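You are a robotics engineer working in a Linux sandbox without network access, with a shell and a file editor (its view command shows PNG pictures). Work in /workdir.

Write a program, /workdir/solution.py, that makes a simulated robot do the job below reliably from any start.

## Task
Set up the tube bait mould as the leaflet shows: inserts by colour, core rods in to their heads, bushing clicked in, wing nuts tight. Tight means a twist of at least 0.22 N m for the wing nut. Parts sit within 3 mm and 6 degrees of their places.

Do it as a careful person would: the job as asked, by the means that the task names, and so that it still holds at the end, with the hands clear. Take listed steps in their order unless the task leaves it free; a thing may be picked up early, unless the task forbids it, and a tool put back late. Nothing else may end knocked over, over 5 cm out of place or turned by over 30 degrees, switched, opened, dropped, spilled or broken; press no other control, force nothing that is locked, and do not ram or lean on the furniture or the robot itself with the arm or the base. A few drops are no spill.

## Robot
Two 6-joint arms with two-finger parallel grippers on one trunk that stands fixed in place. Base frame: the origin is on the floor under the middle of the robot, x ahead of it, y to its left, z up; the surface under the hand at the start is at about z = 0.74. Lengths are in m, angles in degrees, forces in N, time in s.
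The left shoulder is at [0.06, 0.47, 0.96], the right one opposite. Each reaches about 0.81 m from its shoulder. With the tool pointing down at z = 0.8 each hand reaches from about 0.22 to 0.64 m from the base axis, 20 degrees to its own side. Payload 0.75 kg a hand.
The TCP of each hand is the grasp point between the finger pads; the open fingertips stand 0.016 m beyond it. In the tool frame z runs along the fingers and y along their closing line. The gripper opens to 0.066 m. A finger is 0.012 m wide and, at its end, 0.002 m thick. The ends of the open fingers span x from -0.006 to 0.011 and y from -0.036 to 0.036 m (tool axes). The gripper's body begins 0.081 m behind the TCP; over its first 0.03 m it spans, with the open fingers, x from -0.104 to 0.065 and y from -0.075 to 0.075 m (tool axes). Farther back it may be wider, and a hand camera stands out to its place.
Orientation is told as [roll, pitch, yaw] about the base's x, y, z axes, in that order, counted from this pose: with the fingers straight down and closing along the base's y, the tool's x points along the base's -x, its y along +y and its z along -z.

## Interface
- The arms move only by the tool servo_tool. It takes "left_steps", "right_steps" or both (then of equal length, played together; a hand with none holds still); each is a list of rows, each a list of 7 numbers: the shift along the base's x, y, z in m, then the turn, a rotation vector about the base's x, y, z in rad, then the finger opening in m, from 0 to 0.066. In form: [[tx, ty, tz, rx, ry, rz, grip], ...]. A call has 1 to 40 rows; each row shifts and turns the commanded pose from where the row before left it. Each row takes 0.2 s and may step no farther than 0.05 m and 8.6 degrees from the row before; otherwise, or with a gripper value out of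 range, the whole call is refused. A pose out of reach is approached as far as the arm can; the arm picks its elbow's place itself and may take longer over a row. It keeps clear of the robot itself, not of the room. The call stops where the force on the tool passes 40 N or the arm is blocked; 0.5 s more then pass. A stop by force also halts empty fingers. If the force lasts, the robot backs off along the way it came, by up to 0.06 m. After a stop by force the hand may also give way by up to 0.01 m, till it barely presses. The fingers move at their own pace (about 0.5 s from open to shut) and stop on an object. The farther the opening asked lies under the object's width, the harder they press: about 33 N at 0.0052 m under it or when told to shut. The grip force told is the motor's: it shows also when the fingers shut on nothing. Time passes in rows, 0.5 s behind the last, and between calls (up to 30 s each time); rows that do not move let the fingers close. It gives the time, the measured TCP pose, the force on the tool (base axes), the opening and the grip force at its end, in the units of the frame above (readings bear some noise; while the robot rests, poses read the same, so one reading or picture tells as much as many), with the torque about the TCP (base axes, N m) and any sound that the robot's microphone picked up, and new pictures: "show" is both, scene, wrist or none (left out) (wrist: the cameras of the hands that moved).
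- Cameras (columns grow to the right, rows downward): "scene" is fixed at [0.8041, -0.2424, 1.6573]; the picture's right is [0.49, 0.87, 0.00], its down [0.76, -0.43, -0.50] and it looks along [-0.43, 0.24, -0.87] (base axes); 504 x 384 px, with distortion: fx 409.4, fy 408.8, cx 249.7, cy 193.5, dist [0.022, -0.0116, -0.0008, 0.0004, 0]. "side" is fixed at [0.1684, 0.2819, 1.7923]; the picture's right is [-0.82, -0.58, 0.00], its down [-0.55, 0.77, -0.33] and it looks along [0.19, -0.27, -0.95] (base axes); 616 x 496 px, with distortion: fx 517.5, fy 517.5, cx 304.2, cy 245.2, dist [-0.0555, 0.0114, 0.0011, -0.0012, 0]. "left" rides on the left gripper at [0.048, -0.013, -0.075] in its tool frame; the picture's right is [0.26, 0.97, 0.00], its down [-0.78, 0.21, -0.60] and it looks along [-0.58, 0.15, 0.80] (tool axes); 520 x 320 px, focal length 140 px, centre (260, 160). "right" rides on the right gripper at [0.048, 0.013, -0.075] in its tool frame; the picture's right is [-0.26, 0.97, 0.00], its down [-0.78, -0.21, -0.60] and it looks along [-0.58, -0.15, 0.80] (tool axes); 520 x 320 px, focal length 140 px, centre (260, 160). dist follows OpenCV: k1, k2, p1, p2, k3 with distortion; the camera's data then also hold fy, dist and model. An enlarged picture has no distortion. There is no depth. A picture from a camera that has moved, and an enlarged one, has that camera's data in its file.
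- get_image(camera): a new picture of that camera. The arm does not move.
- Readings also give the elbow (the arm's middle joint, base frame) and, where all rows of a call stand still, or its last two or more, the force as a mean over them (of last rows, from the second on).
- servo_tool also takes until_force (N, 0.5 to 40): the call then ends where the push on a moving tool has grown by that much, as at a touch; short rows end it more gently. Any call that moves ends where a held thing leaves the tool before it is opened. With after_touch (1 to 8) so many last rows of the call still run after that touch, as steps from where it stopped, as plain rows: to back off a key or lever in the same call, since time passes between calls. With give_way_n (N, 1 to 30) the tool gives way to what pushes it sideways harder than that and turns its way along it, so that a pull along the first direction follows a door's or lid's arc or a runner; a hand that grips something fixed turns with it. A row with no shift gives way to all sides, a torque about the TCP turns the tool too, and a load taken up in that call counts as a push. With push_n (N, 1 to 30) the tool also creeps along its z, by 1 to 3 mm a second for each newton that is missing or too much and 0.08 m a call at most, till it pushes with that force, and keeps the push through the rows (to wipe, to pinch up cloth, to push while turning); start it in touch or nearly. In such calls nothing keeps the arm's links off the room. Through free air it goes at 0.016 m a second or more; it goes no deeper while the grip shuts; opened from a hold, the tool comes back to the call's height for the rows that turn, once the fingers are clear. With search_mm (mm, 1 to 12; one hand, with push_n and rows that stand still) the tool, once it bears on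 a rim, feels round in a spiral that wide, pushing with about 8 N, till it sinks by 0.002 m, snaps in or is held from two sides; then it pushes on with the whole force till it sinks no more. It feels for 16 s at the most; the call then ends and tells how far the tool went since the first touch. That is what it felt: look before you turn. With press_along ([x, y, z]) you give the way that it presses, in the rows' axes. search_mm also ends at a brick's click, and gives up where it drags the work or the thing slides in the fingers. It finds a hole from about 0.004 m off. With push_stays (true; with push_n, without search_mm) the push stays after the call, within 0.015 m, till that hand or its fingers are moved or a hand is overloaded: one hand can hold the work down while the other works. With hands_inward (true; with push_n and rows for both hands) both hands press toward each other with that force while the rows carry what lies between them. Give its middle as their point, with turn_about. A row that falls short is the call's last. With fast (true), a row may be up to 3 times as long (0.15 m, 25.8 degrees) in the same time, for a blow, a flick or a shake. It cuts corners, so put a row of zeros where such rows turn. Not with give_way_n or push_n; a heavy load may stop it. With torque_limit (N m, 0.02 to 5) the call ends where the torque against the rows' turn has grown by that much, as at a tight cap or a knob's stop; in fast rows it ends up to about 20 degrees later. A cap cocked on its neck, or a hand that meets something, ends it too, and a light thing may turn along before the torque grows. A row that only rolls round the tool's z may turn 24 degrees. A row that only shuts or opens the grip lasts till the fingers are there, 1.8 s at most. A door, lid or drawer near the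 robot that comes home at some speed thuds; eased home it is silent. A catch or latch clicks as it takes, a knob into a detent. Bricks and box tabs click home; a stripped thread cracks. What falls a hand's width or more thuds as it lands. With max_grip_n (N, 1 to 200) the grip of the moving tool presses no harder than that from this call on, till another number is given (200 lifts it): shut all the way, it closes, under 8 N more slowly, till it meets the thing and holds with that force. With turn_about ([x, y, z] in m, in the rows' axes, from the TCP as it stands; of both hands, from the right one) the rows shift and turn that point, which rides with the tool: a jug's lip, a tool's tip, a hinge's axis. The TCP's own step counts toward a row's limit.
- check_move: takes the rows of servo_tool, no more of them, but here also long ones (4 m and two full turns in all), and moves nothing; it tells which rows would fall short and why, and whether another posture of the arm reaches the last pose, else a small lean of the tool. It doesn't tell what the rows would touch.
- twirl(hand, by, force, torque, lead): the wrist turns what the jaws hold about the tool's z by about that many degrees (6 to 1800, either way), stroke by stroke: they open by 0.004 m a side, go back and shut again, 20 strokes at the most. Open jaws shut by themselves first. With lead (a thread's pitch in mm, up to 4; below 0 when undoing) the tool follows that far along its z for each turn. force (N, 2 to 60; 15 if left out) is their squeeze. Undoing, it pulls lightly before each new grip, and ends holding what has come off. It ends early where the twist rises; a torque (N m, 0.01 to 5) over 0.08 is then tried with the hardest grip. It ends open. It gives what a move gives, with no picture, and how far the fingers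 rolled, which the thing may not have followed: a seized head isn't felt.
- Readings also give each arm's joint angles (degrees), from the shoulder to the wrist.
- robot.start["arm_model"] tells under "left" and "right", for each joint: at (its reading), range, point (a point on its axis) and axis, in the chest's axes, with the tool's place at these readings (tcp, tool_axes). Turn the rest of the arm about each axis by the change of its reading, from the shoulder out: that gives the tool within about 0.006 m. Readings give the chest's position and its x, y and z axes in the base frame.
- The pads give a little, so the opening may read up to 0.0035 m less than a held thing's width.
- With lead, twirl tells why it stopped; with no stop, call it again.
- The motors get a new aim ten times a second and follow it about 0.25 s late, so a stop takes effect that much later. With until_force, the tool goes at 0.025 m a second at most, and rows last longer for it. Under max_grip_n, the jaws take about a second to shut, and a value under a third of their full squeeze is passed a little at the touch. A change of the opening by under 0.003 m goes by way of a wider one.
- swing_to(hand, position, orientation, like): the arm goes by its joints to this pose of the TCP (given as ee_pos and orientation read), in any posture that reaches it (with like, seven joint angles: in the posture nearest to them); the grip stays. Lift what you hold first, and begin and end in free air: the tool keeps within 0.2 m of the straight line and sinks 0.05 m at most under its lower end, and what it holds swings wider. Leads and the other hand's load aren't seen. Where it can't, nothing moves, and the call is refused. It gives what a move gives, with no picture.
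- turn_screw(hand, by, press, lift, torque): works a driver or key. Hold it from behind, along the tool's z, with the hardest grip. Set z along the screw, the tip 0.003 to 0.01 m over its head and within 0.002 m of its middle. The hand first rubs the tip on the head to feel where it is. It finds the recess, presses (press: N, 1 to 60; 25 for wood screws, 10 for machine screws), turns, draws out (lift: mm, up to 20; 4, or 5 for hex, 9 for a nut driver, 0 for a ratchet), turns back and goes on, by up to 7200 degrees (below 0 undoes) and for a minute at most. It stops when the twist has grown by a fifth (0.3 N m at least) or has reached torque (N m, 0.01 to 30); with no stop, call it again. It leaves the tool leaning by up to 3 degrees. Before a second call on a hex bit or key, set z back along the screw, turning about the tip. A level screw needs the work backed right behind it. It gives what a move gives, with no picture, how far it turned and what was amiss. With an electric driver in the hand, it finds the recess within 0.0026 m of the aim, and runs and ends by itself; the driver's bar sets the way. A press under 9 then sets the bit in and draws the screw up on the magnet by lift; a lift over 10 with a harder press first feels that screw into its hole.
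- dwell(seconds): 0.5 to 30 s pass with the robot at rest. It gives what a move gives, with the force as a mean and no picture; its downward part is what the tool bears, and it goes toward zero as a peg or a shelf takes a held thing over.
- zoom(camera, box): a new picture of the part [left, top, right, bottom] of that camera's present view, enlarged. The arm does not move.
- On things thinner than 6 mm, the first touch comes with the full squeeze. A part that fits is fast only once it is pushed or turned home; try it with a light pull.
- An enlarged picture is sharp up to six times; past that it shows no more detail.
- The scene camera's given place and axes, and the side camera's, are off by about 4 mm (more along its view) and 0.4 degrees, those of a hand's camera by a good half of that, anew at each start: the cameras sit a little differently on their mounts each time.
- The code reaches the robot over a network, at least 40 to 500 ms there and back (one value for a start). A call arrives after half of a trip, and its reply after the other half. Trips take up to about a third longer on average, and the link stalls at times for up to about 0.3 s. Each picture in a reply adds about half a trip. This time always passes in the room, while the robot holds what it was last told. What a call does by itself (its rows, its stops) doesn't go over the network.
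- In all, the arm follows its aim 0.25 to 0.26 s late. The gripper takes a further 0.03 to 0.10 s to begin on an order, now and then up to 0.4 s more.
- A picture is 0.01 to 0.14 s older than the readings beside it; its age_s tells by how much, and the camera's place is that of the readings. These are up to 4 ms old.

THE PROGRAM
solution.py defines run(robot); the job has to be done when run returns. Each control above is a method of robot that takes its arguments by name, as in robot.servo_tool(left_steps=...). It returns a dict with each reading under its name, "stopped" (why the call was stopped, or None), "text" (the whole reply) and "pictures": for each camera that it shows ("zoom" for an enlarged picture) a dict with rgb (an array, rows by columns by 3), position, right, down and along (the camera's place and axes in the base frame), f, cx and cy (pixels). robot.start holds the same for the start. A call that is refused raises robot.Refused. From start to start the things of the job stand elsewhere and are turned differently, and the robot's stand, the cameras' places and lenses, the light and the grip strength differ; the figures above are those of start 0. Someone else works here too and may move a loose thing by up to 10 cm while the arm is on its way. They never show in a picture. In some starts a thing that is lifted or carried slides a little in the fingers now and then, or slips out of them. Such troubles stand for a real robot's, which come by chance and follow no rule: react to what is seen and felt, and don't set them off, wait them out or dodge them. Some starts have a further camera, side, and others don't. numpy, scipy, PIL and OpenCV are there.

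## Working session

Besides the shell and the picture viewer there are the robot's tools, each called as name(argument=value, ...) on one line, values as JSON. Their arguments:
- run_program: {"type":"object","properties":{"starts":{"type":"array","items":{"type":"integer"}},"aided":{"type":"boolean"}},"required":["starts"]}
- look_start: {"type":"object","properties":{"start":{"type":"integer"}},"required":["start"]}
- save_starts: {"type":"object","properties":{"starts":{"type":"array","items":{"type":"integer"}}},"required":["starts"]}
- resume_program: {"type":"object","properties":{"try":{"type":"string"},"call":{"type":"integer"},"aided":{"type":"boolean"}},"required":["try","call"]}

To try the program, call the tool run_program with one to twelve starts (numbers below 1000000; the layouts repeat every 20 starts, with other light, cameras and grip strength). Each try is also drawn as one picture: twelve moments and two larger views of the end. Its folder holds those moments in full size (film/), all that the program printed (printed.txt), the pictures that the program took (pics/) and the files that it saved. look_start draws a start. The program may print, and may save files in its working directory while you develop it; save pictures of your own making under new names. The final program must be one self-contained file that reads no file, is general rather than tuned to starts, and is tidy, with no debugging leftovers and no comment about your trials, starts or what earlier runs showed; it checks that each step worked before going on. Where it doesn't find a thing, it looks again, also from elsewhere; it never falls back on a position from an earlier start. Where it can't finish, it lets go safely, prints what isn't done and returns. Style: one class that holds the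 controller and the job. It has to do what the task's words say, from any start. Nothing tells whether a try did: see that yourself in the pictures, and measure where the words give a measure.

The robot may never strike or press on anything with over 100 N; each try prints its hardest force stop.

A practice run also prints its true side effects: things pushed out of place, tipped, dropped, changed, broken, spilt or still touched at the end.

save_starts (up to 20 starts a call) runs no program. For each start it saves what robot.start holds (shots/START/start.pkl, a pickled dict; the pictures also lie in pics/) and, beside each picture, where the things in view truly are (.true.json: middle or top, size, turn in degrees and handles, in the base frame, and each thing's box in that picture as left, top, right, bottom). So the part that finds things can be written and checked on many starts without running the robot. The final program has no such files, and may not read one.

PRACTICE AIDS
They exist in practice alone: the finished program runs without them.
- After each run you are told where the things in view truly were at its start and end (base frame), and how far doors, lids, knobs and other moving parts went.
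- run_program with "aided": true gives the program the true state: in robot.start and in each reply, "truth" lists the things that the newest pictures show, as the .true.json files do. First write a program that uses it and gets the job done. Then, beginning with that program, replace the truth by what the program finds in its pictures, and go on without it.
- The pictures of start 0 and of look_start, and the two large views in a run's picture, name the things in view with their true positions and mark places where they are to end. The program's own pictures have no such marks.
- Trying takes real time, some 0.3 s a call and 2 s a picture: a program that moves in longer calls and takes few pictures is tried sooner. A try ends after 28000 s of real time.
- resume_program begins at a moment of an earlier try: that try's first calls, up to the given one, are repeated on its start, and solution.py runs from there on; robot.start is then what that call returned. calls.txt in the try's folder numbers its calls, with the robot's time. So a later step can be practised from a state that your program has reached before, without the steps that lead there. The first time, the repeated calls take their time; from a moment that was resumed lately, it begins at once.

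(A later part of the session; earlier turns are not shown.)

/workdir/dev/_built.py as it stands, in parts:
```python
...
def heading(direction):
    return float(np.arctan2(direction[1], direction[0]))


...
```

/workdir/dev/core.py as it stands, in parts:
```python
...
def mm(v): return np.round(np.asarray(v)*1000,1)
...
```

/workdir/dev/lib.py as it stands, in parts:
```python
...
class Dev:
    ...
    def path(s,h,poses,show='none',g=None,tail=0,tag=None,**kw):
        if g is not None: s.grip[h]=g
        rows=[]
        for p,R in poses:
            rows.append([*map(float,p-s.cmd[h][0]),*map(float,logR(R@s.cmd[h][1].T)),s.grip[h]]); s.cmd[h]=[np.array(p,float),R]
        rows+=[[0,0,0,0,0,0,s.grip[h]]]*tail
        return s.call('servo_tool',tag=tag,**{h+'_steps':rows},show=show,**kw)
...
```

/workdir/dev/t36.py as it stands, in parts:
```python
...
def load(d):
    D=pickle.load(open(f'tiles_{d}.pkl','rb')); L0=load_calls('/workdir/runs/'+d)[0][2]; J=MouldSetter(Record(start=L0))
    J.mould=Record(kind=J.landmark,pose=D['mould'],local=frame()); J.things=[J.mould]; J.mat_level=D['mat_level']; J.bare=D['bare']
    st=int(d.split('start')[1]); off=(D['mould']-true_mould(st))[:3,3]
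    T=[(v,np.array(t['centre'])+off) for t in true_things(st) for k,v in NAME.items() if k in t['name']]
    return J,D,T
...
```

```bash
cd /workdir/runs/034_start147; ls | grep -v '^ck_'; ls film; cat printed.txt; ls ..| head -3; ls ../*.png 2>/dev/null | tail -3
```

```text
calls.pkl
calls.txt
film
film.png
log.txt
o
pics
printed.txt
solution.py
start.pkl
00_0s.png
01_72s.png
02_138s.png
03_225s.png
04_352s.png
05_559s.png
06_778s.png
07_1010s.png
08_1247s.png
09_1534s.png
10_1893s.png
11_2289s.png
The mould is set up.
028_start4
028_start6
029_start1
```

```bash
cd /workdir/dev; cat > t46.py <<'E'
from harness import *
import glob
for d in sorted(glob.glob('/workdir/runs/03[34]_*')):
    cks=sorted((int(f.rsplit('_',1)[1][:-4]),f) for f in glob.glob(d+'/ck_*.pkl'))
    out=[]
    for n,f in cks:
        P=pickle.load(open(f,'rb'))['mould'].pose; out.append((n,*mm(P[:2,3]),round(heading(P[:3,0])/DEG,1)))
    o=np.array(out); o[:,1:]-=o[0,1:]
    print(os.path.basename(d),' | '.join('%d:%.1f,%.1f,%.1f'%(k-1,*o[k,1:]) for k in (12,13,14,16,17,18) if k<len(o)))
E
python t46.py
```

```text
033_start121 11:-0.6,-0.1,-0.1 | 12:-0.6,-0.2,-0.1 | 13:-0.6,0.2,0.0 | 15:-0.4,0.1,0.0 | 16:-0.3,0.4,-0.1 | 17:-0.2,0.8,-0.2
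033_start123 11:0.5,0.3,-0.2
033_start124 11:-0.1,1.0,-0.3 | 12:0.6,1.3,-0.4 | 13:0.8,1.1,-0.4 | 15:0.6,1.0,-0.3 | 16:1.0,1.0,-0.2 | 17:2.2,0.4,0.6
033_start126 11:-3.4,-4.1,0.4 | 12:-3.6,-4.3,0.4 | 13:-3.8,-5.0,0.1 | 15:-3.9,-5.2,0.1 | 16:-5.0,-5.7,-0.4 | 17:-5.1,-6.6,-0.4
033_start129 11:0.9,-0.2,-0.2 | 12:0.9,-0.2,-0.1 | 13:0.9,-0.2,-0.1 | 15:1.7,-1.0,-0.1 | 16:1.9,-1.2,-0.1 | 17:3.1,-2.8,0.2
033_start131 11:-0.8,-0.8,0.1 | 12:-0.9,-0.9,0.1 | 13:-1.4,-1.2,0.1 | 15:-1.3,-1.1,0.1 | 16:-1.5,-1.4,0.1 | 17:-1.7,-1.4,0.0
033_start135 11:0.2,0.2,0.0 | 12:0.0,0.1,0.1 | 13:0.1,0.3,-0.1 | 15:-0.1,0.0,-0.2 | 16:-0.1,-0.2,-0.4 | 17:0.1,-0.4,-0.5
033_start136 11:-0.3,0.2,0.0 | 12:-0.4,0.1,0.0 | 13:0.1,-1.0,-0.0 | 15:0.3,-1.3,-0.0 | 16:0.4,-1.9,-0.1 | 17:0.4,-2.0,-0.2
034_start142 11:0.2,0.5,0.0 | 12:0.1,0.6,0.0 | 13:0.3,0.6,0.2 | 15:0.4,0.5,0.3 | 16:0.3,0.2,0.3 | 17:0.2,0.1,0.0
034_start143 
034_start145 11:0.0,0.2,-0.2 | 12:0.1,0.3,-0.1 | 13:0.4,0.4,-0.2 | 15:0.6,-0.2,-0.2 | 16:0.6,-0.2,-0.1 | 17:0.4,-0.3,-0.3
034_start147 11:-0.3,0.4,0.0 | 12:-0.7,0.7,0.1 | 13:-0.6,0.8,0.3 | 15:-0.7,0.9,0.3 | 16:-0.8,1.3,0.3 | 17:3.2,1.3,-6.6
034_start149 11:0.1,0.2,-0.2 | 12:0.3,0.0,-0.2 | 13:0.9,-0.7,-0.2 | 15:0.8,-0.8,-0.1 | 16:-1.3,-4.2,-1.5 | 17:-0.9,-5.3,-1.6
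034_start154 11:-0.8,-0.4,0.3 | 12:-0.6,-0.3,0.3 | 13:-0.7,-0.2,0.4 | 15:0.3,-0.7,0.0 | 16:0.3,-0.7,0.0 | 17:0.3,-0.9,0.0
034_start158 11:0.3,-0.5,0.1 | 12:0.4,-0.6,0.1 | 13:0.2,-0.8,0.2 | 15:0.2,-0.9,0.2 | 16:-0.3,-0.6,0.1 | 17:-0.1,-0.9,-0.1
034_start159 11:-0.8,-0.4,0.2 | 12:-0.8,-0.3,0.3 | 13:-0.6,-0.1,0.3 | 15:-0.5,-0.9,0.1 | 16:-0.8,-1.0,0.1 | 17:-0.6,-1.4,-0.1
```

View /workdir/runs/034_start147/film.png

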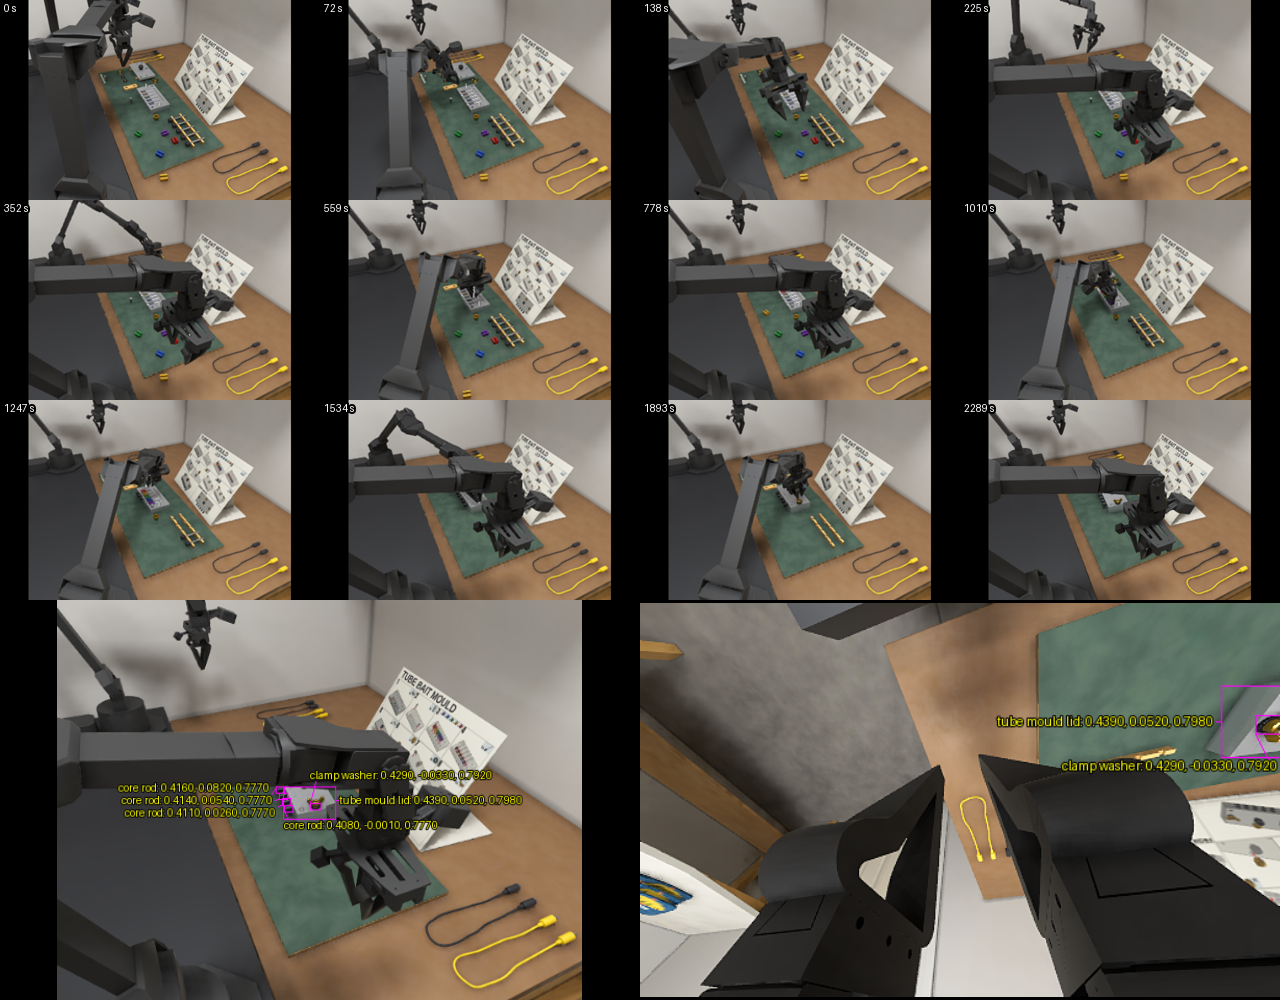

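```bash
cd /workdir/runs/034_start154; grep -v "stopped: None | stops so far" log.txt | awk '/DONE 16/{f=1} f' | cut -c1-200 | head -90
```

```text
[1103] DONE 16 nut
[1103] CHECKPOINT 1848.4 cpu 256 05:38:58
[1103]    misfit [-77.1 250.1 -43.1]mm [0.04 0.22 0.  ]deg
[1103] PICK nut left [460.1 337.8 769.6] cam 10 yaw -0 tilt 0
[1107]    match 0.76 [ 0.3 -0.1  0.3]mm [0.51 0.4  0.88]deg
[1112]    load [0.73, 0.73, 0.7, 0.72] [ 0.1 -0.2 -0.5]mm [ 0.01 -0.14  0.85]deg w 15.9
[1112] SEAT left cam 10 yaw -14 tilt -0
[1115]    load [0.75, 0.75, 0.75, 0.74] [-0.   0.   0.1]mm [-0.06  0.02 -0.32]deg w 15.9
[1118]    load [0.75, 0.77, 0.75, 0.75] [ 0.2 -0.  -0.3]mm [ 0.2  -0.    0.58]deg w 15.9
[1123]    sink [0.4, -0.4, 3.0] (3, 1.9, -1.2, 0.9)
[1133] examine nut False 0.75>0.21>0.37 n18 [536.7  87.4 812.7] moved [0. 0. 0.] z [0. 0. 1.] tint [0.41 0.49]
[1134] overlook left 8 of 15 cpu 268
[1148] examine nut True 0.78>0.77>0.77 n2 [528.4  58.5 796.5] moved [-0.   0.3  0.1] z [ 0.11 -0.87 -0.47] tint [0.45 0.48]
[1148]    misfit [ -9.7 -19.5  -0.5]mm [117.93   7.69   0.  ]deg
[1148] PICK nut left [528.4  58.5 796.5] cam -12 yaw 97 tilt 0
[1151]    match 0.72 [ 0.2  0.2 -0.4]mm [ 1.03 -0.03  0.81]deg
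[1156]    load [0.72, 0.72, 0.71, 0.73] [-0.8 -0.1 -0.5]mm [ 0.92 -0.01 -0.39]deg w 40.4
[1156] LAY left [374.7  96.7 759.5] cam -40 yaw -151 tilt 0
[1160]    load [0.72, 0.71, 0.7, 0.72] [-0.5  0.2  0.9]mm [-0.48  0.52  0.84]deg w 40.4
[1162]    settle left [ 1.2 -2.9  2.2] calls 2
[1169] examine nut True 0.77>0.30>0.72 n3 [388.5 104.7 757.7] moved [ 4.6  2.3 -0.3] z [ 0.78  0.42 -0.47] tint [0.44 0.46]
[1169]    misfit [-156.7   12.7  -39.4]mm [-57.26 102.89   0.  ]deg
[1169] PICK nut left [388.5 104.7 757.7] cam -2 yaw -152 tilt -0
[1172]    match 0.66 [-0.3  0.3 -0. ]mm [ 0.13 -0.22  0.66]deg
[1178]    load [0.73, 0.73, 0.72, 0.72] [-1.  -0.6 -0.8]mm [-1.14  0.32  1.43]deg w 40.6
[1178] LAY left [374.7  96.7 759.5] cam -30 yaw -148 tilt -0
[1181]    load [0.7, 0.72, 0.72, 0.72] [-0.4  0.1  0.7]mm [-0.35  0.85  0.48]deg w 40.6
[1190] examine nut True 0.72>0.54>0.71 n3 [389.3 102.3 757.8] moved [ 4.6  2.2 -0.7] z [ 0.76  0.47 -0.45] tint [0.46 0.48]
[1190]    misfit [-155.8    9.7  -39.5]mm [-60.11 100.22   0.  ]deg
[1190] PICK nut left [389.3 102.3 757.8] cam -3 yaw -148 tilt 0
[1193]    match 0.67 [-0.   0.5 -0.2]mm [ 0.03 -0.19  1.03]deg
[1198]    load [0.67, 0.68, 0.67, 0.67] [-0.8 -0.5 -2.3]mm [-0.31 -0.2   0.89]deg w 40.6
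[1198] LAY left [374.7  96.7 759.5] cam -30 yaw -149 tilt 0
[1201]    load [0.71, 0.72, 0.73, 0.72] [-0.8  0.3  1.2]mm [-0.37  0.16  0.31]deg w 40.6
[1209] examine nut True 0.71>0.71>0.71 n4 [385.5  98.8 758.7] moved [ 2.5 -2.7  0.3] z [0.87 0.49 0.02] tint [0.39 0.47]
[1209]    misfit [-160.7    6.   -43.6]mm [-42.8   77.58   0.  ]deg
[1209] PRINT Trying again: no way to take the wing nut.
[1209] RECOVER
[1213] examine nut True 0.71>0.73>0.73 n2 [386.   99.4 759.1] moved [0.4 0.6 0.4] z [0.87 0.49 0.02] tint [0.38 0.43]
[1213]    misfit [-160.3    6.6  -43.2]mm [-43.12  77.65   0.  ]deg
[1213] PRINT Trying again: no way to take the wing nut.
[1213] RECOVER
[1217] examine nut True 0.73>0.73>0.73 n2 [385.8  99.2 758.9] moved [-0.2 -0.2 -0.2] z [ 0.87  0.5  -0.  ] tint [0.43 0.5 ]
[1217]    misfit [-160.4    6.4  -43.2]mm [-43.8   78.66   0.  ]deg
[1217] PRINT Trying again: no way to take the wing nut.
[1217] RECOVER
[1221] examine nut True 0.73>0.73>0.73 n2 [385.4  99.5 758.3] moved [-0.4  0.3 -0.7] z [ 0.87  0.5  -0.01] tint [0.47 0.51]
[1221]    misfit [-160.8    6.6  -43.7]mm [-44.26  78.88   0.  ]deg
[1221] PRINT Trying again: no way to take the wing nut.
[1221] RECOVER
[1225] examine nut True 0.73>0.67>0.67 n3 [385.3  98.9 759.3] moved [-0.1 -0.5  1. ] z [ 0.87  0.5  -0.02] tint [0.45 0.5 ]
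[1225]    misfit [-160.9    6.   -42.6]mm [-44.62  79.42   0.  ]deg
[1225] PRINT Trying again: no way to take the wing nut.
[1225] RECOVER
[1229] examine nut True 0.67>0.74>0.74 n2 [385.4  99.1 759.1] moved [ 0.2  0.2 -0.2] z [ 0.87  0.5  -0.01] tint [0.48 0.52]
[1229]    misfit [-160.7    6.3  -42.9]mm [-43.97  78.9    0.  ]deg
[1229] PRINT Trying again: no way to take the wing nut.
[1229] RECOVER
[1233] examine nut True 0.74>0.74>0.74 n2 [386.   99.3 759.1] moved [ 0.5  0.1 -0. ] z [0.87 0.49 0.02] tint [0.41 0.49]
[1233]    misfit [-160.2    6.5  -43.2]mm [-42.97  78.07   0.  ]deg
[1233] PRINT Trying again: no way to take the wing nut.
[1233] RECOVER
[1237] examine nut True 0.74>0.73>0.73 n2 [385.9  99.  759.3] moved [-0.1 -0.3  0.2] z [0.87 0.5  0.02] tint [0.4  0.45]
[1237]    misfit [-160.3    6.1  -43.1]mm [-43.32  77.54   0.  ]deg
[1237] PRINT Trying again: no way to take the wing nut.
[1237] RECOVER
[1241] examine nut True 0.73>0.73>0.73 n2 [385.8  99.1 759. ] moved [-0.1  0.2 -0.2] z [ 0.87  0.49 -0.  ] tint [0.42 0.49]
[1241]    misfit [-160.4    6.3  -43.1]mm [-43.67  78.73   0.  ]deg
[1241] PRINT Trying again: no way to take the wing nut.
[1241] RECOVER
[1245] examine nut True 0.73>0.74>0.74 n2 [385.3  99.1 758.6] moved [-0.4  0.  -0.4] z [ 0.87  0.5  -0.  ] tint [0.48 0.52]
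[1245]    misfit [-160.8    6.2  -43.5]mm [-43.76  78.92   0.  ]deg
[1245] PRINT Trying again: no way to take the wing nut.
[1245] RECOVER
[1249] examine nut True 0.74>0.67>0.67 n3 [385.1  98.8 759.6] moved [-0.2 -0.3  1. ] z [ 0.87  0.5  -0.02] tint [0.45 0.5 ]
[1249]    misfit [-161.1    5.9  -42.3]mm [-44.52  79.43   0.  ]deg
[1249] PRINT Trying again: no way to take the wing nut.
[1249] RECOVER
[1253] examine nut True 0.67>0.74>0.74 n2 [385.7  98.7 758.4] moved [ 0.6 -0.1 -1.1] z [ 0.87  0.5  -0.01] tint [0.48 0.52]
[1253]    misfit [-160.5    5.9  -43.6]mm [-44.06  78.88   0.  ]deg
[1253] PRINT Trying again: no way to take the wing nut.
[1253] GAVE UP STEP LookupError('too much went wrong') 
[1253] PRINT Giving up: too much went wrong.
[1255] PRINT Not done: wing nut.
[1255] END 2127.8 cpu 318 05:46:36
```

```bash
cd /workdir/runs; for d in 03[1-4]_*; do grep -v "stopped: None | stops so far" $d/log.txt | awk -v d=$d '/PICK nut/{f=1} f&&/ sink /{s=$0; getline; print d, s, "=>", substr($0,1,110)}' ; done | cut -c1-260
```

```text
031_start106 [1135]    sink [-0.4, 0.0, 1.1] (3, 0.1, -0.3, -1.1) => [1144] examine nut True 0.72>0.76>0.76 n2 [522.2 -95.9 812.2] moved [-0.6  0.3 -0.1] z [-0.01 -0.01  1.  ] tin
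031_start106 [1267]    sink [-0.3, -1.0, 2.6] (3, 0.9, 0.8, -0.4) => [1268]     servo_tool stopped: None | left hand out of reach, approached as far as the arm can: row 7 (row 7: 
031_start108 [976]    sink [0.6, 0.4, 4.7] (3, 1.2, -0.1, 0.6) => [977]     servo_tool stopped: None | left hand out of reach, approached as far as the arm can: row 7 (row 7: j
031_start108 [1117]    sink [-0.1, -0.3, 2.7] (3, -0.3, -0.2, 0.1) => [1126] examine nut True 0.74>0.77>0.77 n2 [432.1  86.  812.1] moved [ 0.1 -0.1 -0.4] z [0.   0.01 1.  ] tint [
031_start110 [877]    sink [-1.7, 0.3, 0.8] (3, -1.4, 0.1, -0.6) => [878]     servo_tool stopped: None | left hand out of reach, approached as far as the arm can: row 8 (row 8: j
031_start110 [1007]    sink [-0.5, -0.9, 3.6] (3, 0.1, -0.3, -0.3) => [1016] examine nut True 0.72>0.76>0.76 n2 [432.4  88.3 812.4] moved [ 0.7 -0.6 -0.3] z [0.   0.01 1.  ] tint [
031_start113 [1044]    sink [0.9, 0.5, 1.4] (3, 0.4, 1.0, -0.2) => [1045]     servo_tool stopped: None | left hand out of reach, approached as far as the arm can: row 8 (row 8: 
031_start113 [1196]    sink [-0.0, -0.2, 2.0] (3, -0.8, 0.0, -0.4) => [1205] examine nut True 0.72>0.77>0.77 n2 [431.6  85.8 812.5] moved [ 0.7  0.4 -0.3] z [-0.    0.01  1.  ] tin
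031_start117 [908]    sink [0.9, -0.7, 5.3] (3, 1.3, -1.4, 6.3) (25, -0.8, 0.3, 1.3) (25, -0.3, -0.0, 0.3) => [909]     servo_tool stopped: None | left hand out of reach, approached as far as the arm can: row 8 (row 8: j
031_start117 [1050]    sink [0.7, -0.4, 4.3] (3, 1.0, 0.1, 1.4) (3, 1.1, 0.2, 0.1) => [1059] examine nut True 0.78>0.77>0.77 n2 [432.5  91.  813. ] moved [ 0.8  0.4 -0.2] z [ 0. -0.  1.] tint [0.3
033_start121 [786]    sink [1.0, 0.9, 3.5] (3, 0.3, -0.0, -0.9) => [797] examine nut True 0.74>0.74>0.74 n2 [440.5 -84.  812.5] moved [-0.2 -0.3 -0.5] z [-0. -0.  1.] tint [0.44
033_start121 [927]    sink [0.3, -0.4, 3.1] (3, 0.5, 0.2, 0.1) => [937] examine nut True 0.76>0.71>0.78 n3 [440.8  86.6 812.4] moved [ 0.5 -0.2 -0.4] z [ 0. -0.  1.] tint [0.41
033_start124 [1055]    sink [-0.2, -0.4, 2.7] (3, 0.3, -0.6, -0.5) => [1065] examine nut True 0.74>0.74>0.74 n2 [490.8 -28.6 812. ] moved [-0.3 -0.1 -0.4] z [-0.01  0.01  1.  ] tin
033_start124 [1217]    sink [0.1, -0.8, 2.0] (3, 0.4, -0.5, -0.2) => [1227] examine nut True 0.75>0.78>0.78 n2 [490.9 140.8 812. ] moved [ 0.1 -0.4 -0.4] z [0.01 0.   1.  ] tint [
033_start126 [1000]    sink [-0.5, -0.0, 1.4] (3, -0.9, 0.1, -0.7) => [1010] examine nut True 0.72>0.75>0.75 n2 [526.8 -93.9 812.6] moved [-0.4  0.5 -0.1] z [-0.01  0.    1.  ] tin
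033_start126 [1137]    sink [0.4, 0.3, 3.4] (3, 0.9, 0.6, -0.3) => [1147] examine nut True 0.77>0.73>0.73 n2 [528.3  75.5 812.3] moved [ 0.6  0.5 -0.4] z [-0.01  0.    1.  ] tin
033_start129 [972]    sink [-0.4, 0.2, 1.4] (3, 0.2, 0.0, -0.9) => [982] examine nut True 0.76>0.42>0.76 n3 [537.9 -35.9 812.5] moved [-0.8  0.4 -0.5] z [-0.  0.  1.] tint [0.43
033_start129 [1256]    sink [-0.1, 0.6, 1.7] (3, -0.3, 0.9, -0.4) => [1266] examine nut True 0.75>0.74>0.74 n2 [538.8 132.4 812.7] moved [-0.2  0.5 -0.3] z [0.01 0.   1.  ] tint [
033_start131 [943]    sink [0.4, 0.1, 3.4] (3, 1.1, 1.4, 0.8) => [953] examine nut True 0.73>0.77>0.77 n2 [530.7 -86.  812.5] moved [ 0.4  0.8 -0.5] z [-0.01 -0.01  1.  ] tint
033_start131 [1079]    sink [0.2, 0.3, 3.5] (3, 0.1, 1.0, -0.2) => [1089] examine nut True 0.75>0.74>0.74 n2 [531.3  83.5 812.5] moved [ 0.8  0.5 -0.4] z [-0.01 -0.01  1.  ] tin
033_start135 [826]    sink [-0.1, 0.2, 4.0] (3, 0.3, 0.6, 1.6) (3, 0.2, 0.3, -0.5) => [837] examine nut True 0.74>0.75>0.75 n2 [434.1 -87.5 812.5] moved [ 0.2  0.3 -0.5] z [-0. -0.  1.] tint [0.43
033_start135 [972]    sink [-0.1, 0.0, 3.2] (3, 1.1, -0.4, 0.2) => [982] examine nut True 0.73>0.76>0.76 n2 [436.2  82.4 812.4] moved [-0.3  0.  -0.5] z [0. 0. 1.] tint [0.4  0.
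033_start136 [782]    sink [0.1, 0.5, 3.4] (3, 1.4, -0.1, 1.9) (3, 0.9, -2.4, 3.4) (25, -1.6, -0.7, 1.0) => [793] examine nut True 0.73>0.74>0.74 n2 [437.1 -88.7 812.2] moved [ 0.7  0.4 -0.6] z [ 0.   -0.01  1.  ] tint
033_start136 [911]    sink [-0.0, -0.1, 3.8] (3, 0.7, 0.3, 0.2) => [921] examine nut True 0.76>0.78>0.78 n2 [436.5  80.8 812.5] moved [-0.4  0.5 -0.3] z [ 0. -0.  1.] tint [0.4 
034_start142 [1003]    sink [-1.3, -0.6, 1.6] (3, -0.8, 0.1, 0.4) => [1013] examine nut True 0.74>0.74>0.74 n2 [533.  -80.8 812.1] moved [-0.3 -0.5 -0.4] z [-0.01 -0.    1.  ] tin
034_start142 [1140]    sink [-0.2, -0.1, 3.3] (3, 0.9, -0.3, -0.2) => [1150] examine nut True 0.73>0.77>0.77 n2 [531.8  88.7 812.2] moved [ 0.6 -0.4 -0.3] z [-0.   -0.01  1.  ] tin
034_start145 [956]    sink [-0.7, -0.1, 1.1] (3, -0.3, 0.4, -1.1) => [966] examine nut True 0.73>0.74>0.74 n2 [491.4 -32.4 812.2] moved [-0.5  0.4 -0.6] z [-0.01  0.01  1.  ] tint
034_start145 [1132]    sink [-0.3, 0.4, 2.1] (3, -0.2, 0.5, 0.0) => [1142] examine nut True 0.72>0.78>0.78 n2 [492.2 137.5 812.4] moved [-0.3  0.5 -0.4] z [0. 0. 1.] tint [0.41 0
034_start147 [855]    sink [0.5, 0.6, 2.1] (3, 0.7, -0.5, -0.9) => [865] examine nut True 0.75>0.69>0.69 n3 [435.4 -32.4 812.7] moved [-0.1 -0.4 -0.6] z [0. 0. 1.] tint [0.41 0.
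034_start147 [1000]    sink [-0.9, -0.0, 2.4] (3, -0.9, -0.0, 0.4) => [1010] examine nut True 0.74>0.76>0.76 n2 [448.8 137.4 812.8] moved [ 0.5 -0.5 -0.4] z [ 0. -0.  1.] tint [0.4
034_start149 [1008]    sink [-0.3, -0.2, 3.1] (3, -0.1, -0.5, -0.8) => [1018] examine nut True 0.73>0.42>0.77 n3 [537.7 -35.8 812.6] moved [-1.   0.6 -0.1] z [-0.02  0.    1.  ] tin
034_start149 [1162]    sink [0.7, 0.5, 3.6] (3, 0.1, 0.5, 0.6) => [1172] examine nut True 0.76>0.76>0.76 n2 [538.5 129.9 812.1] moved [-0.4  0.3 -0.6] z [-0.  0.  1.] tint [0.3
034_start154 [990]    sink [0.6, 0.8, 3.4] (3, -0.8, 1.0, -0.1) => [1000] examine nut True 0.73>0.76>0.76 n2 [537.2 -82.  812.3] moved [-0.   0.4 -0.4] z [-0. -0.  1.] tint [0.4
034_start154 [1123]    sink [0.4, -0.4, 3.0] (3, 1.9, -1.2, 0.9) => [1133] examine nut False 0.75>0.21>0.37 n18 [536.7  87.4 812.7] moved [0. 0. 0.] z [0. 0. 1.] tint [0.41 0.49]
034_start158 [835]    sink [-0.1, -0.4, 3.3] (3, -0.0, -0.2, -0.6) => [845] examine nut True 0.76>0.73>0.73 n2 [435.6 -36.  812.7] moved [ 0.2  0.2 -0.6] z [ 0. -0.  1.] tint [0.42
034_start158 [968]    sink [0.3, 0.1, 2.3] (3, -0.1, 0.0, 0.3) => [978] examine nut True 0.74>0.77>0.77 n2 [436.9 133.9 812.9] moved [ 0.7  0.1 -0.4] z [-0.    0.01  1.  ] tint
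034_start159 [821]    sink [-0.3, -0.2, 2.9] (3, 1.3, -0.7, -0.9) => [832] examine nut True 0.73>0.74>0.74 n2 [435.1 -83.6 812.5] moved [ 0.   0.5 -0.5] z [-0.01 -0.    1.  ] tint
034_start159 [955]    sink [-0.2, 1.2, 3.0] (3, -0.2, 0.4, 0.1) => [965] examine nut True 0.76>0.77>0.77 n2 [433.9  86.3 812.2] moved [-0.3  0.4 -0.7] z [0.   0.01 1.  ] tint [0
```

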